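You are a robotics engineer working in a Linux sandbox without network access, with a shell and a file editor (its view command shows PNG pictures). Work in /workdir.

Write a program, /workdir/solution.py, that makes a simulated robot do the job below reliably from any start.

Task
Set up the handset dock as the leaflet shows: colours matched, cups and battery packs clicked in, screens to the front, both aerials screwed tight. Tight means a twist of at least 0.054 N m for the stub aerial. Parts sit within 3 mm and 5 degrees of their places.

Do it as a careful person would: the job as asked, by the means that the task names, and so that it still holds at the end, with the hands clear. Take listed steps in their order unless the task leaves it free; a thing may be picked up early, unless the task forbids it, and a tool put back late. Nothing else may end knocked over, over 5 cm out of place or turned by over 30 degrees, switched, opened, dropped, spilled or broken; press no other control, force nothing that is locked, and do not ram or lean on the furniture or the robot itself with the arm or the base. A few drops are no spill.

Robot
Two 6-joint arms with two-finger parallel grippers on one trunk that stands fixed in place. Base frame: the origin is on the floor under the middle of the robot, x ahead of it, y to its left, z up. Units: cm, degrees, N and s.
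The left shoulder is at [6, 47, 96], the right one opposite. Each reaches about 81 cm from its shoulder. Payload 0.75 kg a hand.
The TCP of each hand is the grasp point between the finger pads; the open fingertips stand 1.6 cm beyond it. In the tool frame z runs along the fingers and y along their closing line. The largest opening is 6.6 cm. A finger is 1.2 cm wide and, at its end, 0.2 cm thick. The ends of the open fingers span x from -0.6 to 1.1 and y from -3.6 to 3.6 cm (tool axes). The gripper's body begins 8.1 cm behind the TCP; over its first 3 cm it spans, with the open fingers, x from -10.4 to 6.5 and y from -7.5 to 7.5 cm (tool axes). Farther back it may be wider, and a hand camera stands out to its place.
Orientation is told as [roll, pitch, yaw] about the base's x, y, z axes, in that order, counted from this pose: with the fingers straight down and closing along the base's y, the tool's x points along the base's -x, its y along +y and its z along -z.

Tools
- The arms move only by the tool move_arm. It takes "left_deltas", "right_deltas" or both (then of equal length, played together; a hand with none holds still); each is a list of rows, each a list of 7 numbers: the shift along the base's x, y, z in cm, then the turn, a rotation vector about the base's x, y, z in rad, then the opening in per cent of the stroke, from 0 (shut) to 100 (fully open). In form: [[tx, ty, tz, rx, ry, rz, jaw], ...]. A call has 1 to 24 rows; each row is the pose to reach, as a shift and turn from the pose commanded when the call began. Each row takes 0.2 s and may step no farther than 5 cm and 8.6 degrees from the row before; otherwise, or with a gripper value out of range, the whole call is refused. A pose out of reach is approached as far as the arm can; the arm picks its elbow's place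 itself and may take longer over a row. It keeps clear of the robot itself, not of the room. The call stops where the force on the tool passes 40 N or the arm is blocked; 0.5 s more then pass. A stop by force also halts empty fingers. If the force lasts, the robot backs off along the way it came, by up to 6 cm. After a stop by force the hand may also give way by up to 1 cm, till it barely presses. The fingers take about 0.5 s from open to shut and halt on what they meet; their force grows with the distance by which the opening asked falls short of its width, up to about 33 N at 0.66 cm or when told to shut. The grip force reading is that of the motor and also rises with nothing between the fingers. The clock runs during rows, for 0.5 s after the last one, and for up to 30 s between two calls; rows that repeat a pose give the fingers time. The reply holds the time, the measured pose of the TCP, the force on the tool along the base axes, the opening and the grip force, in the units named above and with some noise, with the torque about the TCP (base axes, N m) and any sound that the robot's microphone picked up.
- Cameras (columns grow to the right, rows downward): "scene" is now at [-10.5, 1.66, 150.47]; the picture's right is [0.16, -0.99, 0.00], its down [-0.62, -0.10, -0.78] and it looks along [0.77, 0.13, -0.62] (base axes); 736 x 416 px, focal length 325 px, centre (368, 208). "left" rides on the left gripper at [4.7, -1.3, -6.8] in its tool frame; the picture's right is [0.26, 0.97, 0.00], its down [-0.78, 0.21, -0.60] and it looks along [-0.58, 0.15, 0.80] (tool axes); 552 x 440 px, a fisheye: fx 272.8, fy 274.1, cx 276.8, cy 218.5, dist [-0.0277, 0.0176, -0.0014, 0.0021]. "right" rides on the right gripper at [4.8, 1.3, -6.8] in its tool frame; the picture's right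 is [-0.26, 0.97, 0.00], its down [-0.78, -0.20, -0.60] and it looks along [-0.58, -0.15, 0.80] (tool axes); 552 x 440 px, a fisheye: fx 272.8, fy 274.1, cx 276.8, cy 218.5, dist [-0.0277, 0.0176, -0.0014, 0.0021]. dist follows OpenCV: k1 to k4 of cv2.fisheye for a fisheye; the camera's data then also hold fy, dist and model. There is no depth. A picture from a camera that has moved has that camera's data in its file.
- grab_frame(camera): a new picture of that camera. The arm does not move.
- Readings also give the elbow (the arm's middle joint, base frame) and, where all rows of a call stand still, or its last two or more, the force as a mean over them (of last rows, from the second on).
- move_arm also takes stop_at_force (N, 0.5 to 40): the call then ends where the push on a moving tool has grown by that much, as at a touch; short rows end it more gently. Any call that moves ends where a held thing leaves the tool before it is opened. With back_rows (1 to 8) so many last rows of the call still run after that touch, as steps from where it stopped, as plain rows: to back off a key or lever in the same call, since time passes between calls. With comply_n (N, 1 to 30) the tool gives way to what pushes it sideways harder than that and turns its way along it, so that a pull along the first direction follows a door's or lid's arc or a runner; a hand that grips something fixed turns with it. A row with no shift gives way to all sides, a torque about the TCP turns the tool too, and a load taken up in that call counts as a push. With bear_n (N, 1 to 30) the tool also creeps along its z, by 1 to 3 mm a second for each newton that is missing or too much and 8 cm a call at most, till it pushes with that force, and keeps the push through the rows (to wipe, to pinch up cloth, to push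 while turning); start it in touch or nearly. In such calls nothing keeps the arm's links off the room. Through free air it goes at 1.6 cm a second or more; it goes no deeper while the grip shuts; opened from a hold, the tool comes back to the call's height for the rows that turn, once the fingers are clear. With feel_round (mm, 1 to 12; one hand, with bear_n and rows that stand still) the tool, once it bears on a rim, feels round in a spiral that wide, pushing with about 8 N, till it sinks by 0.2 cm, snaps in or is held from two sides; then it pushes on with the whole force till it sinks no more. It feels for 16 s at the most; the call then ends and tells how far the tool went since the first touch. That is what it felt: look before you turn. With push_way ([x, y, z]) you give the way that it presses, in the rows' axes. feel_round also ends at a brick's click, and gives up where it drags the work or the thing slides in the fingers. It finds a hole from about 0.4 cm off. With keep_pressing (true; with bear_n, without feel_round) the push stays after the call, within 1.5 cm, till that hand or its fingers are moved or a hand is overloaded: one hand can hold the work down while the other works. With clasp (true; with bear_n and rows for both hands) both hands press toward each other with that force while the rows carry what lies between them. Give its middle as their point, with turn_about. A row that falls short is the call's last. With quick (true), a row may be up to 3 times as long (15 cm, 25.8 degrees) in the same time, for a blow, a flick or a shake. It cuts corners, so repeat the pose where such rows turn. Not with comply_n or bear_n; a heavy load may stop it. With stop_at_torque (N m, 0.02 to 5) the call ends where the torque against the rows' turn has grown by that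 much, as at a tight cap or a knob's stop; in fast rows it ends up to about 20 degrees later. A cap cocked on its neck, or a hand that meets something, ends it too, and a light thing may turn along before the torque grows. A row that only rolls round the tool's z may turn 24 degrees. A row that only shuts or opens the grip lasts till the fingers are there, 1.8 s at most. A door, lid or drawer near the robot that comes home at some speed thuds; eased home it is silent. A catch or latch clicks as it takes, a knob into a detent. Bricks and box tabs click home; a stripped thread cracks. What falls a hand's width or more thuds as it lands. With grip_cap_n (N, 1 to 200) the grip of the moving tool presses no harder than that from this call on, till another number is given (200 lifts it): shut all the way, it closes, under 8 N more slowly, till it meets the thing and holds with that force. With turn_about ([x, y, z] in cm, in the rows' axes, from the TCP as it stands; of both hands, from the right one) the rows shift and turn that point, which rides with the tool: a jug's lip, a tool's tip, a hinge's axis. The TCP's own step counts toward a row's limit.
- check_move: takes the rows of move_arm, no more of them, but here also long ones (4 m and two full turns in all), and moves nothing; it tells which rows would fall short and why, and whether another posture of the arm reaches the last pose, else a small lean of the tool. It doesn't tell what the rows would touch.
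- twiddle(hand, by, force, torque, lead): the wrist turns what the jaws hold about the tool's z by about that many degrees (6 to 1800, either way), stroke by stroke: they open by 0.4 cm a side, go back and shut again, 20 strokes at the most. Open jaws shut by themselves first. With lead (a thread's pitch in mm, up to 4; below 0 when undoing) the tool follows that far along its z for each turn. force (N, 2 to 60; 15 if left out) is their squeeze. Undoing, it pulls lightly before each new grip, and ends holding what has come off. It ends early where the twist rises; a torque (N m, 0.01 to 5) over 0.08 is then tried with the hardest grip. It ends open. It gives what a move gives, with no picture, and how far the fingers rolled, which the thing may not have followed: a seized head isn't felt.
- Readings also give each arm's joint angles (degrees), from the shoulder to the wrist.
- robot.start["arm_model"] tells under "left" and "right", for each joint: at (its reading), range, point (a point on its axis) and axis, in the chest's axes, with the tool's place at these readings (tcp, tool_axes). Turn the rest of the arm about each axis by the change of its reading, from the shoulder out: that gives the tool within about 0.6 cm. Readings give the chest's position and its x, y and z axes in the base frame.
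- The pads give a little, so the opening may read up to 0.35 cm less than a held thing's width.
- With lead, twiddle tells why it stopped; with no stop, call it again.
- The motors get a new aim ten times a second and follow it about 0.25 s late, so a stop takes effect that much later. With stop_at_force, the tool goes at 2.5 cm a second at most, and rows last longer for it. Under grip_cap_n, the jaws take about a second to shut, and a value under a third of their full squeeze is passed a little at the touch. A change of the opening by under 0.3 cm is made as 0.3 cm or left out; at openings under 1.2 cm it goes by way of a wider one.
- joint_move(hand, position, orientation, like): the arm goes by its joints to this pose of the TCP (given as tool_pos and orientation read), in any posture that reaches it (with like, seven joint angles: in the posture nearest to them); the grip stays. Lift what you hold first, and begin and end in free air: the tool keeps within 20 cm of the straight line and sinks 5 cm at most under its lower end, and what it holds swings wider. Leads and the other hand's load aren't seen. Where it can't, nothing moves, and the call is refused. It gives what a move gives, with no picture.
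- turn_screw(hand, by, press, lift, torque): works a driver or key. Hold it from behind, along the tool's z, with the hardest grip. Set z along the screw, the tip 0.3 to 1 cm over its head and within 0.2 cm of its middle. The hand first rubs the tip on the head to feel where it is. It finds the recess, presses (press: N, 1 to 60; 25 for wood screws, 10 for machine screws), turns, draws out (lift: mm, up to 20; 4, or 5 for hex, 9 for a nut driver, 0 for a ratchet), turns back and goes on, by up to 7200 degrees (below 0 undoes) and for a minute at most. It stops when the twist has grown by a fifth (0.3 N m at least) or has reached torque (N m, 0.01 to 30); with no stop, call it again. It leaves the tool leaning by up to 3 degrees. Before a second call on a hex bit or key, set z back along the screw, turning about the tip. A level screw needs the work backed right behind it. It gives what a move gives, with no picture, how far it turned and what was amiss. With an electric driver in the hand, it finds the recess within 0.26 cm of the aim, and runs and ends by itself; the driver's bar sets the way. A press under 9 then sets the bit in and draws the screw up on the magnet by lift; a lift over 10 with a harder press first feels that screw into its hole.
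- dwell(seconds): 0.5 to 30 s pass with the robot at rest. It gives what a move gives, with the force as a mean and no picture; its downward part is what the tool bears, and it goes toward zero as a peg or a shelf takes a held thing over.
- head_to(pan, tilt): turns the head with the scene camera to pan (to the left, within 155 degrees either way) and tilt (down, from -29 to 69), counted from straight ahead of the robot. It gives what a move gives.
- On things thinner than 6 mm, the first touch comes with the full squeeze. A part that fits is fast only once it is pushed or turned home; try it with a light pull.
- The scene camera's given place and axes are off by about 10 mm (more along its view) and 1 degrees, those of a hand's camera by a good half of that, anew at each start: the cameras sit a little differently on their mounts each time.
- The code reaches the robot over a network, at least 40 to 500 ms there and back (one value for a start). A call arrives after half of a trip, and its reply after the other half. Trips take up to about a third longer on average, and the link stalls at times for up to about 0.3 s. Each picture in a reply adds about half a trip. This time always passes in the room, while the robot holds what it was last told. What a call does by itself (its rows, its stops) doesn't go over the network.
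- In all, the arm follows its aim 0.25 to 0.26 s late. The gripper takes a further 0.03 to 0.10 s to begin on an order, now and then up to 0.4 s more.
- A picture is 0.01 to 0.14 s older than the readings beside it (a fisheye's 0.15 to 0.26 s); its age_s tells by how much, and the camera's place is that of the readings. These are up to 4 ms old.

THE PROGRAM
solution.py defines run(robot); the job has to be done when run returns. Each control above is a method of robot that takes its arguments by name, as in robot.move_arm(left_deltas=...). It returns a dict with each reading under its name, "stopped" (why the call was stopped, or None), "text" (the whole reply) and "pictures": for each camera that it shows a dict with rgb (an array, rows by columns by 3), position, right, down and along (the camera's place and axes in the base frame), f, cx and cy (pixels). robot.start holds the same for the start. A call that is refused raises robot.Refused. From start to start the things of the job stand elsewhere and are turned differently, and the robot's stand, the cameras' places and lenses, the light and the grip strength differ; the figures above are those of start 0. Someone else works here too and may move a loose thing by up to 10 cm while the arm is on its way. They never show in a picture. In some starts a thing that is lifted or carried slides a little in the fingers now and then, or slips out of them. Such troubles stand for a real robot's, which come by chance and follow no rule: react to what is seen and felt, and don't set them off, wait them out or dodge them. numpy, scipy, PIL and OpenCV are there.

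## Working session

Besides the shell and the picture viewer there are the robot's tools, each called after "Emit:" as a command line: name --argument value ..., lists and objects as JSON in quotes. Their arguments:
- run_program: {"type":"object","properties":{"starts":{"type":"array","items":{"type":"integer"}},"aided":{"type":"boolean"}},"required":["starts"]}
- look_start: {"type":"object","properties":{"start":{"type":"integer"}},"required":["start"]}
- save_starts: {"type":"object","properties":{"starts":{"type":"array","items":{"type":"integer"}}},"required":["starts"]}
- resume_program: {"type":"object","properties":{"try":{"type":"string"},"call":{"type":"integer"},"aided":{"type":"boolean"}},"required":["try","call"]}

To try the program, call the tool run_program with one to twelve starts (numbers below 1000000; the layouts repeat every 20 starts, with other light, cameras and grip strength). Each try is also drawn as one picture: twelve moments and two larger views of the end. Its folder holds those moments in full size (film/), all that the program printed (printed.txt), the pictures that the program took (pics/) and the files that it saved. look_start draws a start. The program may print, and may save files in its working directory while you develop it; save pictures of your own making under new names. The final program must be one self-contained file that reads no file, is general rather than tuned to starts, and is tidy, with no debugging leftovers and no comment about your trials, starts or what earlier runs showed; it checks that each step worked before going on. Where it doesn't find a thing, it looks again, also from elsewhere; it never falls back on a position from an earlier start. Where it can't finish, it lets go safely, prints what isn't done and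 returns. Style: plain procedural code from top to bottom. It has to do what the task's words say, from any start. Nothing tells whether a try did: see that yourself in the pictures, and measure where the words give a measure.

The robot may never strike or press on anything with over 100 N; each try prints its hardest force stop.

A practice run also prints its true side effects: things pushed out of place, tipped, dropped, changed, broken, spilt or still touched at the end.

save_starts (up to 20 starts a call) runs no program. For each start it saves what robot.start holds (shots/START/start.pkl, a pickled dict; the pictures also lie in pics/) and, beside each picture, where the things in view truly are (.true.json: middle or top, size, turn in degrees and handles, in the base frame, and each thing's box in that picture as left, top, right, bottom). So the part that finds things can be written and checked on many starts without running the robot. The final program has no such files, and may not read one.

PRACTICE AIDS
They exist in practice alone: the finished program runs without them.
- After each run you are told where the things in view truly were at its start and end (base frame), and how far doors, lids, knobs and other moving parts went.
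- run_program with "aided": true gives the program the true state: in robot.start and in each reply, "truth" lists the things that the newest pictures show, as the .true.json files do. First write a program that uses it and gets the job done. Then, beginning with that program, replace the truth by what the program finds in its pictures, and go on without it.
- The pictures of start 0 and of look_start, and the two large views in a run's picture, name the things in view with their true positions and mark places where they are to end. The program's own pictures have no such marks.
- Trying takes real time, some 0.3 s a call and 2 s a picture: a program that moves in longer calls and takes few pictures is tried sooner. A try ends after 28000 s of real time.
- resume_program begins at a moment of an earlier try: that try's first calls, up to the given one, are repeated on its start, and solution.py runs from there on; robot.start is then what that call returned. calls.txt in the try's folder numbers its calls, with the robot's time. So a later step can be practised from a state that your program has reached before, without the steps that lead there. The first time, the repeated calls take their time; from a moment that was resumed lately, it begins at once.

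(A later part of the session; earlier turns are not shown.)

```bash
cd /workdir; cat src/e_a_plan.py src/e_b_handle.py
```

```text
# ---------------------------------------------------------------- planning grasps

# For each kind: closing axis, width, the point between the pads, how far the fingertips reach past it, and a cost.
GRIPS = dict(
    handset=[(Y, 5.2, (0, 0, z), 0.7, 0.06 * abs(z - 6.5)) for z in (3, 5, 7, 9, 11)],
    cup=[(X, 3.8, (0, y, 2.2), 0.6, 0.3 * abs(y)) for y in (-1.5, 0, 1.5)] + [(X, 3.8, (0, 0, 2.1), 0.1, 0.7)]
    + [(Z, 4.2, (0, y, 2.1), 0.5, 0.7) for y in (-2.85, 2.85)] + [(Y, 6.2, (0, 0, 2.1), 0.6, 1.5)],
    pack=[(Y, 4.2, (1.55, 0, z), 0.65, 0.3 * abs(z)) for z in (-1.5, 0, 1.5)]
    + [(Y, 4.2, (1.15, 0, z), 0.15, 1.0) for z in (-1.5, 1.5)],
    stylus=[(Y, 0.98, (0, 0, 9.0), 0.7, 0.1), (Y, 0.74, (0, 0, 6.8), 0.7, 0.03), (Y, 0.74, (0, 0, 5), 0.7, 0), (Y, 0.74, (0, 0, 6), 0.1, 0.7)],
    aerial=[(Y, 1.08, (0, 0, z), 0.7, 0.04 * abs(z - 6)) for z in (7.6, 6)] + [(Y, 1.08, (0, 0, 5.5), 0.2, 0.7)])

STROKE_JAW = 2.4


def grasps_of(thing):
    """Tool poses in the thing's axes, with the widths, the openings to come with, and the costs."""
    poses, widths, costs = [], [], []
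    for closing, width, point, past, cost in GRIPS[thing["kind"]]:
        for side in (closing, -closing):
            along = np.roll(closing, 1)
            axes = turn(closing, np.arange(0, 360, 15)) @ frame(np.c_[np.cross(side, along), side, along])
            poses += list(shift(*point) @ axes @ shift(-PAD[0], 0, past - FINGER[0, 0]))
            widths, costs = widths + [width] * len(axes), costs + [cost] * len(axes)
    poses, widths = np.array(poses), np.array(widths)
    jaws = np.minimum(widths + 2.4, WIDEST)
    own = hand_room(where(thing) @ poses, jaws, [other for other in placed() if other is thing or rides_on(other, thing["name"])])
    keep = own > 0.25
    return dict(pose=poses[keep], width=widths[keep], jaw=jaws[keep], cost=(costs + (1 - own) ** 2)[keep])


def spins_of(thing):
    """The turns that leave the thing looking the same."""
    return turn(Z, np.arange(0, 360, 15 if thing["is_rod"] else 360))


def hover_height(thing, poses, tools):
    """How far above these tool poses the fingertips, and the thing in them, are clear of what they work on."""
    top = apply(poses, corners(thing))[..., 2].max(-1)
    return np.maximum(top - apply(tools, FINGER[0, 0] * Z)[..., 2] + 1.5, 4.5)


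def rate(hand, thing, tools, jaws, heights):
    """What it costs the hand to work on the thing at these tool poses and come from so far above them."""
    cost = np.full(len(tools), np.inf)
    index = np.flatnonzero(tools[:, 2, 2] < 0.2)
    cost[index] = strain(joints_for(hand, tools[index])) + 0.15 * (1 + tools[index, 2, 2])
    index = np.flatnonzero(np.isfinite(cost))
    cost[index] += 0.3 * strain(joints_for(hand, lifted(tools[index], heights[index])), 26)
    index = np.flatnonzero(np.isfinite(cost))
    others = [other for other in placed() if other is not thing and not rides_on(other, thing["name"])]
    for some in np.array_split(index, 1 + len(index) // 3000):
        space = hand_room(tools[some], jaws[some], others)
        cost[some] += np.where(space > 0.2, 2 * (1 - space) ** 2, np.inf)
    return cost


def rate_grasps(hand, thing, poses, grasps):
    """For each pose of the thing and each grasp, the least cost, and the pose spun so as to have it."""
    spun = poses[:, None, None] @ spins_of(thing)[:, None]
    tools = spun @ grasps["pose"]
    shape = tools.shape[:3]
    cost = rate(hand, thing, tools.reshape(-1, 4, 4), np.broadcast_to(grasps["jaw"], shape).ravel(),
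                hover_height(thing, spun, tools).ravel()).reshape(shape)
    return cost.min(1), spun[np.arange(len(poses))[:, None], cost.argmin(1), 0]


def free_arcs(hand, aerial, pose, grasps):
    """For each grasp, the widest arc through which the hand can turn the aerial: its anticlockwise end and its width (degrees)."""
    tools = pose @ turn(Z, np.arange(0, 360, 5))[:, None] @ grasps["pose"]
    count = tools.size // 16
    free = rate(hand, aerial, tools.reshape(-1, 4, 4), np.full(count, STROKE_JAW), np.full(count, 4.5)).reshape(72, -1) < 1.6
    runs = np.zeros((144, free.shape[1]), int)
    for k, row in enumerate([*free, *free]):
        runs[k] = row * (runs[k - 1] + 1)
    return 5 * runs.argmax(0), 5 * np.clip(runs.max(0) - 1, 0, 24)


def view_cost(hand, grasps):
    """What it costs to aim a rod's end, which the hand's camera has to see past the fingertips."""
    end, tips = (point - ARM[hand]["mount"][:3, 3] for point in (inv(grasps["pose"])[:, :3, 3], FINGER[0, 0] * Z))
    clear = np.degrees(np.arctan2(end[:, 0], end[:, 2]) - np.arctan2(tips[0], tips[2]))
    return np.where(clear < 9, 5, 0.012 * np.abs(clear - 22))


def free_stations(thing):
    """Poses in which the thing could be set down on the board for a new grasp, and their costs."""
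    spheres = fill(thing["middle"] - thing["half"], thing["middle"] + thing["half"], min(thing["half"].min(), 1.3))
    blocks = blocks_of(other for other in placed()
                       if other["kind"] != "ground" and other is not thing and not rides_on(other, thing["name"]))
    poses, costs = [], []
    for up, cost in RESTS[thing["kind"]]:
        if cost is not None:
            yaws = [0] if thing["is_rod"] and up is Z else np.arange(0, 360, 30)
            some = resting(thing, up, grid([-12.5, 0], np.arange(-36, 37, 6.0), yaws))
            keep = (ground_height(apply(some, corners(thing)) * 1.02) == 0).all(1)
            keep &= room(apply(some, spheres[:, :3]), spheres[:, 3], np.full(len(spheres), 2.2), blocks) >= 1
            poses += list(some[keep])
            costs += [cost] * keep.sum()
    return np.array(poses).reshape(-1, 4, 4), np.array(costs)


def plan(thing, goal):
    """The first move on the cheapest way to bring the thing to the goal, setting it down for new grasps if need be.

    Returns the hand, the grasp, the poses to take it from and to, and whether that is the goal; None if there is no way.
    """
    grasps = grasps_of(thing)
    poses, rest_costs = np.array([where(thing), goal]), np.zeros(2)
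    for with_stations in (False, True):
        if with_stations:
            poses, rest_costs = (np.concatenate(pair) for pair in zip((poses, rest_costs), free_stations(thing)))
        costs, spun = (np.stack(column, 1) for column in zip(*[rate_grasps(hand, thing, poses, grasps) for hand in HANDS]))
        costs = costs + grasps["cost"] / 2
        for pose in thing["failed"]:
            costs[:2] += 0.6 * (norm((grasps["pose"] - pose).reshape(-1, 16)) < 0.5)
        costs[1] = 1.5 * costs[1] + 0.8 * grasps["cost"] + 0.4 * (1 + (goal @ grasps["pose"])[:, 2, 2])
        for side, hand in enumerate(HANDS if thing["is_rod"] else ()):
            costs[1, side] += view_cost(hand, grasps)
            if thing["kind"] == "aerial":
                end, width = free_arcs(hand, thing, goal, grasps)
                costs[1, side] += 90 / (width + 1)
                spun[1, side] = goal @ turn(Z, end - 0.2 * width)
        to_go = np.full(len(poses), np.inf)
        to_go[1] = 0
        for _ in range(3 * with_stations):
            onward = (costs + to_go[:, None, None]).min(0)
            to_go[2:] = (costs[2:] + onward).min((1, 2)) + 1.5 + rest_costs[2:]
        total = costs[0] + costs + (to_go + 0.01 * norm(poses[:, :3, 3] - poses[0, :3, 3]))[:, None, None]
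        if total.min() < 2:
            break
    if not np.isfinite(total.min()):
        return None
    stop, side, k = np.unravel_index(total.argmin(), total.shape)
    grasp = {key: value[k] for key, value in grasps.items()}
    dev_note("plan", thing["name"], HANDS[side], "total", total.min(), "pick", costs[0, side, k], "place", costs[stop, side, k], "to", apply(poses[stop], thing["middle"]), poses[stop][2, :3], "grasp", apply(grasp["pose"], PAD), "dir", (spun[0, side, k] @ grasp["pose"])[:3, 2], (spun[stop, side, k] @ grasp["pose"])[:3, 2], np.degrees(joints_for(HANDS[side], spun[stop, side, k] @ grasp["pose"])).round())  # DEV
    return HANDS[side], grasp, spun[0, side, k], spun[stop, side, k], stop == 1


def plan_pinch(handset):
    """How to pinch the standing handset with its pack, or None.

    Returns the hand, its poses (in the handset's axes) to come down in and to pinch in, and the height to come from.
    Where the arm is too short for a square pinch, it comes down askew and the handset leans towards it in its cup.
    """
    leans = np.array([(0, pitch) for pitch in range(-20, 21, 5)] + [(lean, pitch) for lean in (4.5, 9) for pitch in (-3, 0, 3)])
    variant, roll, flip, y, z = grid(np.arange(len(leans)), np.arange(-60, 61, 5), [-90, 90], [-0.6, 0, 0.6], [0, 0.6, 1.2]).T
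    lean, pitch = leans[variant.astype(int)].T
    poses = turn(Y, -lean) @ frame(place=np.c_[np.full(len(y), 0.55), y, BAY_MIDDLE + z]) @ turn(X, roll) @ turn(Y, pitch)
    poses = poses @ turn(Z, flip) @ frame(STRAIGHT_DOWN) @ shift(*-PAD)
    tools, jaws = where(handset) @ poses, np.full(len(poses), WIDEST)
    own, heights = hand_room(tools, jaws, [handset] + riders(handset)), hover_height(handset, where(handset), tools)
    to_enter = 0.5 * (pitch / 20) ** 2 + np.where((own > 0.25) & (lean == 0), (1 - own) ** 2, np.inf)
    to_pinch = (pitch / 4) ** 2 + 0.5 * (lean / 9) ** 2 + y ** 2 + z ** 2
    for pose in handset["failed"]:
        to_pinch += 1.0 * (norm(apply(poses, PAD) - apply(pose, PAD)) < 0.4)
    to_enter, to_pinch = (np.reshape([cost + rate(hand, handset, tools, jaws, above) for hand in HANDS], (2, len(leans), -1))
                          for cost, above in ((to_enter, heights), (to_pinch, 0 * heights)))
    total = to_enter.min(1) + to_pinch.min(1)
    side, k = np.unravel_index(total.argmin(), total.shape)
    entry, pinch = (k + total.shape[1] * cost[side, :, k].argmin() for cost in (to_enter, to_pinch))
    dev_note("pinch", handset["name"], HANDS[side], total.min(), "entry", pitch[entry], "pinch", lean[pinch], pitch[pinch], "roll", roll[k], y[k], z[k], np.degrees(joints_for(HANDS[side], np.array([lifted(tools[entry], heights[entry]), tools[entry], tools[pinch]]))[:, 2]).round())  # DEV
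    return (HANDS[side], poses[entry], poses[pinch], heights[entry]) if np.isfinite(total.min()) else None


# ---------------------------------------------------------------- handling parts

def forget(thing):
    if is_placed(thing):
        thing["last_seen"] = where(thing)
    thing.update(on=None, at=None)
    dev_note("FORGET", thing["name"])  # DEV


def find(thing):
    """Looks for a thing from several sides, first where it was last seen and then all over the table."""
    forget(thing)
    near = np.zeros(2) if thing["last_seen"] is None else apply(thing["last_seen"], thing["middle"])[:2]
    pictures, margin = [], 0
    for _ in range(4):
        if margin < 0.25:
            pictures += look_at(np.r_[near, 2], HANDS, (22, 32), pictures)
            margin = search(thing, pictures, near - 14, near + 14) if len(pictures) > 1 else 0
            near = centre(thing)[:2] if margin else near
    for _ in range(2):
        if not margin:
            for x, y in grid([-12, 8], [-36, -18, 0, 18, 36]):
                pictures += look_at(np.array([x, y, 2.0]), HANDS, (26, 36), pictures[-1:])
            margin = search(thing, pictures) or search(thing, pictures, (-23, -55), (30, 55))
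    dev_note("FOUND", thing["name"], margin, margin and centre(thing), margin and where(thing)[2, :3])  # DEV
    for rider in riders(thing) if margin else ():
        before = rider["at"]
        fit(sorted(pictures, key=lambda picture: norm(picture["pose"][:3, 3] - centre(thing)))[:4], rider, leeway(0.2, 2), 4)
        rider["at"] = before
        if centre(rider)[2] < ground_height(centre(rider)) or (rider["shown"] > 40 and not is_confirmed(rider)):
            forget(rider)
    return margin > 0


def holds(hand, thing):
    return thing["on"] == hand and opening(hand) > min(0.8 * thing["half"].min(), 0.3)


def inspect(hand, thing, host=None):
    """Sees how the thing lies in the fingers, and where the thing lies that is to take it. Tells whether both are about as expected."""
    if not holds(hand, thing):
        return False
    picture = look(hand)
    if track(picture, thing, leeway([0.25, 0.08, 0.25], [1.5, 4, 1.5], tool(hand)[:3, :3]), 3.5) is False:
        return False
    if host is THINGS["dock"]:
        return track(picture, host, DOCK_LEEWAY) or not is_refuted(host)
    if host is not None and track(picture, host, SLIDING) is False:
        forget(host)
        return False
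    return True


def pick(hand, thing, grasp):
    """Takes the thing with this grasp and lifts it. Tells whether the hand then holds it."""
    planned = where(thing) @ grasp["pose"]
    height = hover_height(thing, where(thing), planned)
    park(other_hand(hand))
    if not travel(hand, joints_for(hand, lifted(planned, height)), grasp["jaw"]):
        return False
    for is_down in (False, True):
        if track(look(hand), thing, rest_leeway(thing, where(thing)), 1 if is_down else 3) is False:
            thing["failed"].append(grasp["pose"])
            forget(thing)
            break
        target = min(where(thing) @ spins_of(thing) @ grasp["pose"], key=lambda pose: norm(between(planned, pose)[3:]))
        error = between(planned, target, PAD)
        if norm(error[:3]) > (0.6 if is_down else 1.0) or norm(error[3:]) > 0.2:
            break
        planned = target
        if not is_down and not descend(hand, lifted(target, 0.1), 0.2):
            thing["failed"].append(grasp["pose"])
            break
        if is_down:
            settle(hand, target, 0.13, 5, upright=0.7)
            grip(hand, 0, grip_cap_n=200)
            if abs(opening(hand) + 0.1 - grasp["width"]) > 0.35:
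                thing["failed"].append(grasp["pose"])
                grip(hand, grasp["jaw"])
                break
            error, across = between(target, tool(hand), PAD), tool(hand)[:3, 1]
            error = np.r_[across * (error[:3] @ across), error[3:] - across * (error[3:] @ across)]
            attach(thing, hand, moved(target @ inv(grasp["pose"]), error, apply(target, PAD)))
            rise(hand, height)
            return True
    dev_note("NOPICK", thing["name"], opening(hand))  # DEV
    rise(hand, planned[2, 3] + height - tool(hand)[2, 3])
    return False


def come_down(hand, target, height, jaw):
    """Brings the open hand from so far above down to the pose target(), which goes with the dock. Tells whether it got there."""
    park(other_hand(hand))
    if not travel(hand, joints_for(hand, lifted(target(), height)), jaw):
        return False
    track(look(hand), THINGS["dock"], DOCK_LEEWAY)
    if is_refuted(THINGS["dock"]) or not descend(hand, target(), 0.25):
        return False
    settle(hand, target(), 0.2, 4)
    return True


def carry(hand, thing, pose):
    """Brings the held thing over this pose. Tells whether it got there with it."""
    target = pose @ inv(thing["at"])
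    height = hover_height(thing, pose, target)
    for share in (1, 1, 0.85, 0.7):
        joints = joints_for(hand, lifted(target, share * height))
        if holds(hand, thing) and np.isfinite(strain(joints, 20)) and travel(hand, joints):
            return holds(hand, thing)
    return False


def let_go(hand, thing, jaw, onto=None):
    """Eases the hand, opens it and draws it up."""
    nudge(hand, tool(hand), push=np.zeros(3))
    height = hover_height(thing, where(thing), tool(hand))
    attach(thing, onto)
    grip(hand, jaw)
    rise(hand, height)


def put_down(hand, thing, pose, jaw):
    """Sets the held thing, which hangs over this pose, down in it."""
    target = pose @ inv(thing["at"])
    descend(hand, lifted(target, 0.3), 0.25)
    settle(hand, lifted(target, 0.4), 0.2, 3, apply(inv(target), apply(pose, thing["middle"]) * [1, 1, 0]))
    for depth in (0, 0.15, 0.4, 0.7):
        before = tool(hand)[2, 3] - target[2, 3]
        nudge(hand, lifted(target, -depth), push=np.zeros(3))
        dev_part("down", hand, thing, pose)  # DEV
        after = tool(hand)[2, 3] - target[2, 3]
        if after < -0.1 or (depth > 0 and before - 0.03 < after < 0.3):
            break
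    was_held = holds(hand, thing)
    let_go(hand, thing, jaw)
    set_pose(thing, shift(*(centre(thing) - apply(pose, thing["middle"])) * [1, 1, 0]) @ pose)
    if not was_held:
        forget(thing)


def set_aside(hand, thing, jaw):
    """Frees the hand: sets the thing down on the board if it is still held, and else notes that it is lost."""
    dev_note("ASIDE", thing["name"], opening(hand))  # DEV
    poses, costs = free_stations(thing)
    for fall in (0, 0.5, 1, 1.5):
        if holds(hand, thing) and len(poses):
            rated, spun = rate_grasps(hand, thing, lifted(poses, fall), dict(pose=inv(thing["at"])[None], jaw=np.array([jaw])))
            total = costs + rated[:, 0] + 0.2 * norm((spun[:, 0] - where(thing))[:, :3, :3].reshape(-1, 9))
            if np.isfinite(total).any() and carry(hand, thing, spun[total.argmin(), 0]):
                inspect(hand, thing)
                put_down(hand, thing, spun[total.argmin(), 0], jaw)
                if fall:
                    forget(thing)
                return
    forget(thing)
    grip(hand, WIDEST)


def give_up(hand, thing, grasp):
    """Sets the thing aside, so that it can be taken in another way."""
    thing["failed"].append(grasp["pose"])
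    set_aside(hand, thing, grasp["jaw"])


def has_stayed(hand, thing, seat, weights, within):
    """Looks, from elsewhere too if need be, whether the thing that was let go is within so many cm of its seat."""
    host, pictures, seen = THINGS[thing["on"]], [look(hand)], None
    for attempt in range(3):
        if attempt:
            pictures += look_at(centre(thing), [hand], unlike=pictures)
        set_pose(thing, seat())
        track(pictures[-1], host, DOCK_LEEWAY if host["name"] == "dock" else SLIDING)
        if track(pictures[-1], thing, weights):
            seen = where(thing)
            dev_part("LEFT", hand, thing, seat())  # DEV
            if (np.abs(apply(inv(seat()) @ seen, corners(thing)) - corners(thing)) < within).all():
                set_pose(thing, seat())
                return True
    if seen is None:
        forget(thing)
    else:
        attach(thing, None, seen)
    return False


def fetch(thing, goal_of, host=None):
    """Brings a loose thing over its goal in the host. Returns the hand that holds it there, the grasp and the goal, or None."""
    for _ in range(12):
        if is_refuted(THINGS["dock"]) and not relocate_dock():
            return None
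        if not all(other is None or is_placed(other) or find(other) for other in (thing, host)):
            return None
        goal = goal_of()
        move = None if goal is None else plan(thing, goal)
        if move is None:
            return None
        hand, grasp, start, stop, is_goal = move
        set_pose(thing, start)
        if not pick(hand, thing, grasp):
            continue
        if not carry(hand, thing, stop) or not inspect(hand, thing, host if is_goal else None):
            set_aside(hand, thing, grasp["jaw"])
        elif is_goal:
            return hand, grasp, stop
        else:
            put_down(hand, thing, stop, grasp["jaw"])
    return None
```

```bash
cd /workdir; cat src/e_bb_seat.py src/e_c_job.py
```

```text
# ---------------------------------------------------------------- seating parts

HOPS = [np.zeros(3)] * 3 + [apply(turn(Z, 140 * k), (0.2 + 0.02 * k) * X) for k in range(9)]     # where to aim, try by try


def socket_error(thing, goal, socket, point=(0, 0, 0)):
    """How far the thing is from its goal, in the socket's axes: the shift at a point of the socket, and the turn."""
    return between(np.eye(4), inv(socket) @ where(thing) @ inv(goal) @ socket, point)


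def corners_to_try(hand, socket):
    """The socket's corners, first the one that is nearest to the arm's shoulder."""
    return np.sign(apply(inv(socket), ARM[hand]["base"][:3, 3])[:2]) * np.array([(1, 1), (-1, -1), (1, -1), (-1, 1)])


def slip_in(hand, thing, seat, half, depth, corner, host, firmly, overshoot):
    """Brings a box-shaped plug into its socket: one corner dips in, slides into the socket's corner, and the rest follows.

    seat() gives the thing's goal and the socket: the middle of its floor, with z up. Tells whether the plug went in.
    """
    outward = np.r_[corner, 0]
    tip = outward * np.r_[half, 0]

    def aim(lean, inset, height):
        goal, socket = seat()
        step = np.r_[height * Z - inset * outward, np.cross(Z, outward / np.r_[half, 1]) * 0.15 * lean]
        return socket @ moved(np.eye(4), step, tip) @ inv(socket) @ goal @ inv(thing["at"])

    def push(lean, inset, height, down, aside):
        socket = seat()[1]
        nudge(hand, aim(lean, inset, height), socket[:3, :3] @ (aside * outward - down * Z), apply(socket, tip), rest=1)
        dev_seat(f"push {lean} {inset} {height:.2f} {down} {aside}", hand, thing, seat, tip)  # DEV

    descend(hand, aim(1, 0.35, depth + 0.7), 0.2)
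    if not inspect(hand, thing, host):
        return False
    point = apply(inv(aim(1, 0.35, depth)) @ seat()[1], tip + depth * Z)
    settle(hand, aim(1, 0.35, depth + 0.3), 0.15, 6, point)
    dev_seat("hover", hand, thing, seat, tip)  # DEV
    for height, down in ((depth - 0.05, 0), (depth - 0.3, 0), (depth - 0.35, 2.5)):
        push(1, 0.35, height, down, 0)
    for aside in firmly * np.array([0.3, 0.6, 1]):
        push(1, 0, depth - 0.45, 3, aside)
        if (socket_error(thing, *seat(), tip)[:2] * corner).max() > overshoot:
            return False
    for lean in (0.5, 0):
        push(lean, 0, depth - 0.5, 3.5, 0.75 * firmly)
    push(0, 0, depth - 0.68, 4, 0)
    return socket_error(thing, *seat())[2] < depth - 0.2


def press_home(hand, thing, seat):
    """Presses the held thing straight down, harder and harder, till it clicks."""
    clicks, righting = LINK["clicks"], np.zeros(6)
    for force in range(7, 32, 4):
        goal, socket = seat()
        target = goal @ inv(thing["at"])
        went = nudge(hand, moved(target, righting, socket[:3, 3]), -force * Z, socket[:3, 3], rest=2)
        dev_seat(f"press {force}", hand, thing, seat)  # DEV
        if LINK["clicks"] > clicks or not went:
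            break
        righting[3:] += 0.7 * between(tool(hand), target)[3:]
    return LINK["clicks"] > clicks


def over_seat(thing, seat, height, aside):
    """The tool pose that holds the thing so high over its seat and so far aside."""
    goal, socket = seat()
    return socket @ shift(*(height * Z + aside)) @ inv(socket) @ goal @ inv(thing["at"])


def sinks_to(hand, thing, seat, height, aside, forces):
    """Lowers the held thing with these pushes (N) in turn. Tells whether it came down to this height over its seat."""
    for force in forces:
        nudge(hand, over_seat(thing, seat, height, aside), -force * Z, where(thing)[:3, 3])
        dev_seat(f"lower {height:.2f} {force}", hand, thing, seat)  # DEV
        if socket_error(thing, *seat())[2] < height + 0.3:
            return True
    return False


def pass_rim(hand, thing, seat, rim):
    """Lowers the held thing past a rim that is so high over its seat on the dock. Tells whether it got by.

    Where it comes down on the rim, the next try makes up for how far off it came, and later ones feel about.
    """
    allowance = np.zeros(3)
    for hop in HOPS:
        dev_note("ATTEMPT", thing["name"], hand, hop, allowance)  # DEV
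        descend(hand, over_seat(thing, seat, rim + 0.6, hop + allowance), 0.2)
        if not inspect(hand, thing, THINGS["dock"]):
            return False
        settle(hand, over_seat(thing, seat, rim + 0.35, hop + allowance), 0.1, 6, thing["at"][:3, 3], 0.3)
        dev_seat("hover", hand, thing, seat)  # DEV
        if sinks_to(hand, thing, seat, rim - 0.48, hop + allowance, (0, 1.5, 2 if thing["is_rod"] else 4)):
            return True
        error = socket_error(thing, *seat())[:3]
        allowance = np.clip(allowance - (error - hop) * [0.7, 0.7, 0], -0.35, 0.35)
        rise(hand, max(rim + 0.8 - error[2], 0.3))
    return False


def lower_into(hand, thing, seat, depth, inside=np.zeros(3)):
    """Lowers the held thing into a socket that is so deep, keeping so far aside once in. Tells whether it went down to the floor."""
    for _ in range(3):
        if not pass_rim(hand, thing, seat, depth):
            break
        if all(sinks_to(hand, thing, seat, height, inside, (0, 3, 7)) for height in np.linspace(depth - 0.5, 0, 2 + int(depth / 1.2))[1:]):
            return sinks_to(hand, thing, seat, 0, np.zeros(3), [4]) or holds(hand, thing)
        if thing["is_rod"] and socket_error(thing, *seat())[2] < depth - 1:
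            return True
        rise(hand, depth + 0.8 - socket_error(thing, *seat())[2])
    return False


def set_on_stud(hand, aerial, seat):
    """Lowers the held aerial on to its stud. Tells whether it has dropped into the thread."""
    for _ in range(3):
        if not pass_rim(hand, aerial, seat, STUD_HEIGHT - NUT_HEIGHT):
            break
        sinks_to(hand, aerial, seat, 0.3, socket_error(aerial, *seat())[:3] * [1, 1, 0], [1.5])
        if not inspect(hand, aerial, THINGS["dock"]):
            break
        error = socket_error(aerial, *seat())
        dev_seat("ON", hand, aerial, seat)  # DEV
        if 0.2 < error[2] < 0.62 and norm(error[:2]) < 0.35:
            return True
        rise(hand, 1)
    return False


def screw_down(hand, aerial, seat, held_at):
    """Turns the aerial that stands on its stud between the fingers, stroke by stroke, and lets go.

    Tells whether it is down on the stud's nut and its twist has stopped three strokes running.
    """
    home, height = seat()[1][:3, 3], socket_error(aerial, *seat())[2]
    start, width = (value[0] for value in free_arcs(hand, aerial, seat()[0], dict(pose=held_at[None])))
    start = (start + 180) % 360 - 180
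    dev_note("arc", start, width)  # DEV

    def angle():
        return np.degrees(between(seat()[0] @ held_at, tool(hand))[5])

    def arc(last, drift=np.zeros(3)):
        shares = np.linspace(0, 1, 2 + int(abs(last - angle()) / 7))
        turns = turn(Z, angle() + shares * (last - angle()))
        return frame(place=np.outer(shares, drift)) @ lifted(seat()[0], THREAD_LENGTH) @ turns @ held_at

    stops, misses, turned = 0, 0, 0
    while stops < 3 and misses < 2 and turned < 2500:
        grip(hand, 0, grip_cap_n=14 + 3 * stops)
        before, drift = angle(), np.clip(home - seat()[1][:3, 3], -0.6, 0.6) * [1, 1, 0]
        sweep(hand, arc(start - width, drift), -1.5 * Z, stop_at_torque=0.06 + 0.01 * stops)
        stops = stops + 1 if "torque" in (LINK["reading"]["stopped"] or "") else 0
        turned += max(before - angle(), 20)
        misses = misses + 1 if opening(hand) < 0.5 else 0
        dev_note("stroke", before, angle(), turned, stops, LINK["reading"][hand + "_moment"], opening(hand), drift)  # DEV
        grip(hand, STROKE_JAW)
        picture = dict(look(hand), pinned=True)
        track(picture, THINGS["dock"], DOCK_LEEWAY)
        set_pose(aerial, lifted(seat()[0], max(height - turned / 3600, 0)))
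        track(picture, aerial, leeway([0.1, 0.1, 0.3], [2, 2, 0.1]))
        dev_seat("free", hand, aerial, seat)  # DEV
        stops *= socket_error(aerial, *seat())[2] < 0.25 and not misses
        misses += 2 * (is_refuted(THINGS["dock"]) and stops < 3)
        if stops < 3 and misses < 2:
            sweep(hand, arc(start), rest=1)
            settle(hand, arc(start)[-1], 0.2, 2)
    rise(hand, hover_height(aerial, where(aerial), tool(hand)))
    return stops == 3


# ---------------------------------------------------------------- the steps

def cup_seat(colour):
    return where(THINGS["dock"]) @ shift(0, BAYS[colour], DOCK_TOP - POCKET_DEPTH)


def handset_seat(colour):
    return cup_seat(colour) @ shift(0, 0, CUP_FLOOR)


def pack_seat(handset, proud=PACK_PROUD):
    """Where the pack lies in the handset; before it is clicked in, it stands proud."""
    return where(handset) @ shift(BAY_FLOOR + proud, 0, BAY_MIDDLE)


def stylus_seat(colour):
    return where(THINGS["dock"]) @ shift(-3.6, BAYS[colour] - 5, DOCK_TOP - HOLE_DEPTH)


def aerial_seat(side):
    return where(THINGS["dock"]) @ shift(*STUDS[side], DOCK_TOP + NUT_HEIGHT)


def fit_cup(colour):
    """Clicks the cup into its pocket."""
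    cup, dock = THINGS[colour + " cup"], THINGS["dock"]

    def seat():
        return cup_seat(colour), cup_seat(colour)
    held = fetch(cup, lambda: cup_seat(colour), dock)
    if held is None:
        return False
    hand, grasp, _ = held
    clicks = LINK["clicks"]
    for corner in corners_to_try(hand, seat()[1]):
        dev_note("ATTEMPT", cup["name"], hand, corner)  # DEV
        if slip_in(hand, cup, seat, np.array([1.9, 3.1]), POCKET_DEPTH, corner, dock, 2.6, 0.6) and LINK["clicks"] == clicks:
            press_home(hand, cup, seat)
        if LINK["clicks"] > clicks:
            let_go(hand, cup, grasp["jaw"], "dock")
            set_pose(cup, cup_seat(colour))
            return True
        rise(hand, 3)
    give_up(hand, cup, grasp)
    return False


def lies_open(handset):
    return where(handset)[2, 0] > 0.9


def lay_flat(handset):
    """Lays the handset on its face at a free spot of the board."""
    poses = free_stations(handset)[0]
    poses = poses[poses[:, 2, 0] > 0.9]
    if not len(poses):
        return False
    middles = apply(poses, handset["middle"])
    goal = poses[(np.abs(np.abs(middles[:, 1]) - 27) + 0.3 * norm(middles - centre(handset))
                  + 3 * norm(poses[:, :3, 1] - where(handset)[:3, 1])).argmin()]
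    held = fetch(handset, lambda: goal)
    if held is not None:
        put_down(held[0], handset, goal, held[1]["jaw"])
    return is_placed(handset) and lies_open(handset)


def lay_pack(handset):
    """Lays a pack loosely into the handset's bay, which no hand can reach well enough once the handset stands."""
    pack = min((pack for pack in of_kind("pack") if pack["on"] is None),
               key=lambda pack: 10 * len(pack["failed"]) + (norm(centre(pack) - centre(handset)) if is_placed(pack) else 200))
    if not is_placed(pack) and not find(pack):
        return False
    if not (lies_open(handset) and plan(pack, pack_seat(handset))) and not lay_flat(handset):
        return False

    def seat():
        return pack_seat(handset, 0), pack_seat(handset, 0) @ turn(Y, 90)
    held = fetch(pack, lambda: pack_seat(handset) if lies_open(handset) else None, handset)
    if held is None:
        return False
    hand, grasp, _ = held
    for corner in corners_to_try(hand, seat()[1]):
        dev_note("ATTEMPT", pack["name"], hand, corner)  # DEV
        if slip_in(hand, pack, seat, np.array([3.02, 1.8]), 1.3 - BAY_FLOOR, corner, handset, 1.0, 1.2):
            let_go(hand, pack, grasp["jaw"], handset["name"])
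            return has_stayed(hand, pack, lambda: pack_seat(handset), leeway(0.2, 3), [0.6, 0.35, 0.35])
        rise(hand, 3)
        if not is_placed(handset):
            break
    give_up(hand, pack, grasp)
    return False


def fit_handset(colour):
    """Stands the handset, with a pack lying in it, in its cup."""
    handset, dock = THINGS[colour + " handset"], THINGS["dock"]
    if not is_placed(handset) and not find(handset):
        return False
    if not riders(handset) and not lay_pack(handset):
        return False

    def seat():
        return handset_seat(colour), handset_seat(colour)
    held = fetch(handset, lambda: handset_seat(colour) if riders(handset) else None, dock)
    if held is None:
        return False
    hand, grasp, _ = held
    if not lower_into(hand, handset, seat, CUP_HEIGHT - CUP_FLOOR, 0.15 * X):
        give_up(hand, handset, grasp)
        return False
    let_go(hand, handset, grasp["jaw"], "dock")
    return has_stayed(hand, handset, lambda: handset_seat(colour), leeway([0.2, 0.15, 0.2], [1, 2, 2]), [1.2, 0.8, 0.6])


def click_pack(colour):
    """Pinches the standing handset from front and back till its pack clicks in."""
    handset = THINGS[colour + " handset"]
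    if handset["on"] != "dock" and not persist(fit_handset, colour):
        return False
    if is_refuted(THINGS["dock"]) and not relocate_dock():
        return False
    pinch = plan_pinch(handset)
    if pinch is None:
        return False
    hand, entry, pose, height = pinch
    thickness = WIDEST
    if come_down(hand, lambda: where(handset) @ entry, height, WIDEST):
        settle(hand, where(handset) @ pose, 0.2, 4)
        grip(hand, 4.6)
        grip(hand, 0, grip_cap_n=10)
        grip(hand, 0, grip_cap_n=200)
        thickness = opening(hand)
        dev_note("PINCH", thickness, between(where(handset) @ pose, tool(hand), PAD))  # DEV
        grip(hand, 4.6)
        settle(hand, where(handset) @ entry, 0.5, 1)
        grip(hand, WIDEST)
    rise(hand, (where(handset) @ entry)[2, 3] + height - tool(hand)[2, 3])
    if thickness > 3.65:
        handset["failed"].append(pose)
    elif thickness < 3:
        forget(riders(handset)[0])
        attach(handset, None)
    else:
        set_pose(riders(handset)[0], pack_seat(handset, 0))
    return 3 <= thickness <= 3.65


def fit_stylus(colour):
    """Stands the stylus in its hole."""
    stylus, dock = THINGS[colour + " stylus"], THINGS["dock"]
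    held = fetch(stylus, lambda: stylus_seat(colour), dock)
    if held is None:
        return False
    hand, grasp, stop = held
    spin = turn(Z, np.degrees(between(stylus_seat(colour), stop)[5]))

    def seat():
        return stylus_seat(colour) @ spin, stylus_seat(colour)
    if not lower_into(hand, stylus, seat, HOLE_DEPTH):
        give_up(hand, stylus, grasp)
        return False
    let_go(hand, stylus, grasp["jaw"], "dock")
    return has_stayed(hand, stylus, lambda: seat()[0], leeway([0.3, 0.3, 0.4], [3, 3, 0.1]), [1.3, 1.3, 0.6])


def fit_aerial(side):
    """Sets an aerial on the stud and screws it tight."""
    dock = THINGS["dock"]
    is_taken = any(aerial["on"] == "dock" and norm(centre(aerial) - aerial_seat(side)[:3, 3]) < 8 for aerial in of_kind("aerial"))
    if is_taken or not relocate_dock():
        return False
    aerial = min((aerial for aerial in of_kind("aerial") if aerial["on"] is None),
                 key=lambda aerial: norm(centre(aerial) - aerial_seat(side)[:3, 3]) if is_placed(aerial) else 200)
    held = fetch(aerial, lambda: aerial_seat(side), dock)
    if held is None:
        return False
    hand, grasp, stop = held
    spin = turn(Z, np.degrees(between(aerial_seat(side), stop)[5]))

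    def seat():
        return aerial_seat(side) @ spin, aerial_seat(side)
    if not set_on_stud(hand, aerial, seat):
        give_up(hand, aerial, grasp)
        return False
    held_at = inv(aerial["at"])
    attach(aerial, "dock")
    for _ in range(4):
        if screw_down(hand, aerial, seat, held_at):
            set_pose(aerial, seat()[0])
            return True
        relocate_dock()
        if not has_stayed(hand, aerial, lambda: lifted(seat()[0], THREAD_LENGTH / 2), leeway([0.2, 0.2, 0.3], [2, 2, 0.1]), [1, 1, 0.7]):
            break
        height = hover_height(aerial, seat()[0], seat()[0] @ held_at)
        if not come_down(hand, lambda: lifted(seat()[0], THREAD_LENGTH) @ held_at, height, grasp["jaw"]):
            break
    return False


# ---------------------------------------------------------------- the job

def wake(robot):
    LINK.update(robot=robot, reading=robot.start, clicks=0)
    add_kit()
    dev_wrap(robot)  # DEV
    for hand in HANDS:
        ARM[hand] = dict(base=SHOULDER[hand], offset=np.zeros(6), mount=MOUNT[hand], aim=sensed(hand), astray=True,
                         bias=np.zeros(6), jaw=WIDEST)
        if hand not in robot.start["pictures"]: continue  # DEV
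        ARM[hand]["given_mount"] = inv(tool(hand)) @ given_pose(robot.start["pictures"][hand])


def survey():
    """Finds the dock, calibrates the arms on it and looks for all parts. Tells whether work can begin."""
    for hand in HANDS:
        set_aim(hand, PARKED)
    dock = find_dock()
    if dock is None:
        return False
    for hand in HANDS:
        ARM[hand]["base"] = ARM[hand]["stand"] = inv(dock) @ SHOULDER[hand]
    pictures = []
    for hand, side in zip(HANDS, (1, -1)):
        if not calibrate(hand):
            return False
        for x, y in ((-10, 16), (2, 24), (2, 35), (-9, 32)):
            pictures += look_at(np.array([x, side * y, 2.0]), [hand], (27, 34), pictures[-1:], steep=3)
        park(hand)
    kinds = ("handset", "cup", "stylus", "pack", "aerial")
    margins = [(thing, search(thing, pictures)) for kind in kinds for thing in of_kind(kind)]
    dev_note("survey", *[f"\n   {thing['name']} {margin:.2f} {is_placed(thing) and centre(thing)}" for thing, margin in margins])  # DEV
    LINK["working"] = True  # DEV
    return all(margin >= 0.1 or find(thing) for thing, margin in margins)


def persist(step, *arguments):
    """Tries a step till it is done, but not for ever."""
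    return any(step(*arguments) for _ in range(5))


def run(robot):
    steps = [("finding the dock and its parts", survey)]
    for kind, step in (("cup", fit_cup), ("handset", fit_handset), ("handset's pack", click_pack), ("stylus", fit_stylus)):
        steps += [(f"the {colour} {kind}", step, colour) for colour in ("green", "blue", "yellow")]
    steps += [(f"the {side} aerial", fit_aerial, side) for side in STUDS]
    wake(robot)
    dev_resume(robot, steps)  # DEV
    while steps and persist(*steps[0][1:]):
        dev_step(steps)  # DEV
        steps.pop(0)
    for hand in HANDS:
        park(hand)
    dev_end(steps)  # DEV
    print("Not done: " + ", ".join(step[0] for step in steps) if steps else "The dock is set up.")
```

```bash
cd /workdir; cat src/dev.py
```

```text
import pickle as _pk, time as _tm, os as _os
np.set_printoptions(suppress=True, linewidth=220, precision=2)
DEV = dict(n=0, calls=0, fits=0)


def dev_note(*a):
    a = [round(float(x), 2) if isinstance(x, (float, np.floating)) else x for x in a]
    open('log.txt', 'a').write(f"[{DEV['calls']} {LINK['reading']['t']:.0f}s cpu{_tm.process_time():.0f}] " + ' '.join(map(str, a)) + '\n')


def dev_state():
    return dict(ARM={h: dict(a) for h, a in ARM.items()}, things={n: {k: t[k] for k in t if k not in ('low', 'high', 'outline', 'paint', 'tint', 'is_rod', 'planes', 'owner', 'middle', 'half')} for n, t in THINGS.items()},
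                link={k: v for k, v in LINK.items() if k not in ('robot', 'reading', 'pattern')}, reading={k: v for k, v in LINK['reading'].items() if k not in ('pictures', 'text', 'truth', 'arm_model')}, calls=DEV['calls'])


def dev_picture(camera, picture):
    DEV['calls'] += 1
    picture['id'] = (DEV['calls'], camera)
    _pk.dump((DEV['calls'], dev_state()), open('states.pkl', 'ab'))


def dev_fit(pictures, movable, poses, steps):
    DEV['fits'] += 1
    _pk.dump(dict(n=DEV['fits'], pics=[(p.get('id'), p['pose']) for p in pictures], names=[t['name'] for t, _ in movable], prior=[w for _, w in movable], poses=poses, steps=steps, state=dev_state()), open('fits.pkl', 'ab'))
    dev_note('    fit', DEV['fits'], [p.get('id', (0,))[0] for p in pictures], *[f"| {t['name']} {t['support']:.2f} {t['shown']:.0f} {s[:3]} {np.degrees(s[3:]).round(1)}" for (t, _), s in zip(movable, steps)],
             'cam', steps[len(movable), :3], np.degrees(steps[len(movable), 3:]).round(1))
    if len(pictures) == 1 and pictures[0].get('id', (0,))[0] == DEV['calls'] and LINK.get('working'):
        for t, _ in movable:
            dev_truth(t)


_STD = ('tool_pos', 'orientation', 'contact_force', 'mean force', 'moment', 'finger_gap', 'finger_force', 'joint angles', 'elbow', 'joints allow')


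def dev_call(name, arguments, reply):
    DEV['calls'] += 1
    odd = [l for l in reply['text'].split('\n') if l and not any(s in l for s in _STD) and not l.startswith(('t:', 'chest', 'head pan', 'truth', 'stops so far'))]
    if odd or reply['stopped']:
        dev_note('  !!', name, reply['stopped'], odd)
    h = arguments.get('hand') or ('left' if 'left_deltas' in arguments else 'right')
    if 'aim' in ARM.get(h, {}):
        _pk.dump(dict(n=DEV['calls'], h=h, name=name, q=sensed(h), tool=tool(h), bias=ARM[h]['bias'], before=ARM[h]['aim'], rows=arguments.get(h + '_deltas'),
                      F=reply.get(h + '_mean force', reply[h + '_contact_force']), M=reply[h + '_moment'], gap=opening(h), t=reply['t']), open('calls.pkl', 'ab'))


def dev_part(tag, hand, thing, goal, point=(0, 0, 0)):
    e = between(np.eye(4), inv(goal) @ where(thing), point)
    r = LINK['reading']
    dev_note('      ', tag, e[:3], np.degrees(e[3:]).round(1), 'F', np.round(r.get(hand + '_mean force', r[hand + '_contact_force'])), 'M', r[hand + '_moment'], 'gap', opening(hand))


def dev_step(steps):
    dev_note('DONE', steps[0][0])
    _pk.dump((DEV['calls'], len(steps) - 1, dev_state()), open('steps.pkl', 'ab'))


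def dev_end(steps):
    dev_note('END', [s[0] for s in steps])
    for hand in HANDS if LINK.get('working') else ():
        pics = look_at(np.array([0, 0, 8.0]), [hand], (30, 38))
        for t in DEV.get('truth') or []:
            dev_note('   final', t['name'], t['centre'] - LINK['origin'], 'yaw', t['yaw'] + 90, 'tilt', t.get('tilt'))
        park(hand)


def dev_resume(robot, steps):
    """On a resumed try, takes up the state that was saved at the end of the step with the same clock reading."""
    if robot.start.get('t', 0) < 5:
        return
    import glob
    best = None
    for path in sorted(glob.glob('/workdir/runs/*/steps.pkl')):
        f = open(path, 'rb')
        try:
            while True:
                n, left, s = _pk.load(f)
                miss = sum(norm(np.subtract(s['reading'][h + '_tool_pos'], robot.start[h + '_tool_pos'])) for h in HANDS) + 0.05 * abs(s['reading']['t'] - robot.start['t'])
                if best is None or miss < best[0]:
                    best = miss, path, n, left, s
        except EOFError:
            pass
    miss, path, n, left, s = best
    ARM.update(s['ARM']); LINK.update(s['link'], robot=robot); DEV['calls'] = n
    dev_note('RESUMED', path, n, miss)
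    for name, t in s['things'].items():
        THINGS[name].update(t)
    del steps[:len(steps) - left]


def dev_seat(tag, hand, thing, seat, point=(0, 0, 0)):
    e = socket_error(thing, *seat(), point)
    r = LINK['reading']
    dev_note('      ', tag, e[:3], np.degrees(e[3:]).round(1), 'F', np.round(r.get(hand + '_mean force', r[hand + '_contact_force'])), 'gap', opening(hand))


def dev_wrap(robot):
    plain = robot.grab_frame

    def grab_frame(camera):
        r = plain(camera=camera)
        DEV['truth'] = r.get('truth')
        return r
    robot.grab_frame = grab_frame
    for t in robot.start.get('truth') or []:
        if t['name'] == 'charging dock' and 'origin' not in LINK:
            LINK['origin'] = np.array([t['centre'][0], t['centre'][1], 75.6])


def dev_truth(thing, tag=''):
    name = {'pack': 'battery pack', 'aerial': 'stub aerial', 'fixture': 'charging dock'}.get(thing['kind'], thing['name'])
    found = [t for t in DEV.get('truth') or [] if t['name'] == name]
    if found and 'origin' in LINK and is_placed(thing):
        t = min(found, key=lambda t: norm(t['centre'] - LINK['origin'] - centre(thing)))
        dev_note('      TRUTH', tag, thing['name'], t['centre'] - LINK['origin'], 'mine-true', centre(thing) - t['centre'] + LINK['origin'], 'yaw', t['yaw'] + 90, 'tilt', t.get('tilt'))
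```

Emit:
resume_program --try "022_start31" --call 658 --aided true

```text
start 31: the program crashed; ended at 1168 s after 0 calls; force stops 0; side effects: none; picture: runs/023_start31/film.png
truly, at the start (base frame, cm): blue handset middle [59.0, 26.5, 76.9], turned -88.0 degrees; blue stylus middle [46.2, -39.9, 81.0], turned -90.0 degrees; green handset middle [57.7, 36.3, 76.9], turned 103.0 degrees; green stylus middle [46.2, -28.9, 81.0], turned -90.0 degrees; yellow handset middle [59.0, 18.0, 76.9], turned -89.0 degrees; yellow stylus middle [46.2, -34.4, 81.0], turned -90.0 degrees; blue cup middle [63.0, -39.0, 77.7], turned -86.0 degrees; battery pack middle [44.5, 21.0, 76.5], turned -93.0 degrees; green cup middle [63.0, -28.5, 77.7], turned -93.0 degrees; battery pack middle [44.5, 13.0, 76.5], turned -88.0 degrees; yellow cup middle [54.5, -34.5, 77.7], turned -88.0 degrees; battery pack middle [44.5, 5.0, 76.5], turned -86.0 degrees; stub aerial middle [53.5, -26.5, 80.2], turned -90.0 degrees; stub aerial middle [53.5, -42.5, 80.2], turned -90.0 degrees; dock board middle [53.0, -4.0, 76.4], turned -90.0 degrees; charging dock middle [56.5, -4.0, 77.6], turned -90.0 degrees
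truly, at the end (base frame, cm): blue handset middle [56.5, 7.0, 85.1], turned 90.0 degrees; blue stylus middle [46.5, -39.5, 80.9], turned -92.0 degrees; green handset middle [56.5, -3.0, 85.1], turned 91.0 degrees; green stylus middle [46.5, -28.5, 80.9], turned -92.0 degrees; yellow handset middle [56.5, -13.0, 85.1], turned 90.0 degrees; yellow stylus middle [46.5, -34.0, 80.9], turned -92.0 degrees; blue cup middle [56.5, 7.0, 79.9], turned -90.0 degrees; battery pack middle [58.3, -2.9, 85.8], turned 91.0 degrees; green cup middle [56.5, -3.0, 79.9], turned -90.0 degrees; battery pack middle [58.3, 7.0, 85.8], turned 91.0 degrees; yellow cup middle [56.5, -13.0, 79.9], turned -90.0 degrees; battery pack middle [58.3, -13.0, 85.8], turned 91.0 degrees; stub aerial middle [53.5, -26.5, 80.2], turned -90.0 degrees; stub aerial middle [53.5, -42.5, 80.2], turned -90.0 degrees; charging dock middle [56.5, -4.0, 77.6], turned -90.0 degrees; dock board middle [53.0, -4.0, 76.4], turned -90.0 degrees
truly, parts that move: left drawer of the table slides from 0 (shut) to 310 (open) mm: 0 at the start, 0 to 0 on the way, 0 at the end; right drawer of the table slides from 0 (shut) to 310 (open) mm: 0 at the start, 0 to 0 on the way, 0 at the end
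Traceback (most recent call last):
  File "solution.py", line 2138, in run
    dev_resume(robot, steps)  # DEV
    ~~~~~~~~~~^^^^^^^^^^^^^^
  File "solution.py", line 238, in dev_resume
    n, left, s = _pk.load(f)
    ^^^^^^^^^^
ValueError: too many values to unpack (expected 3)
```

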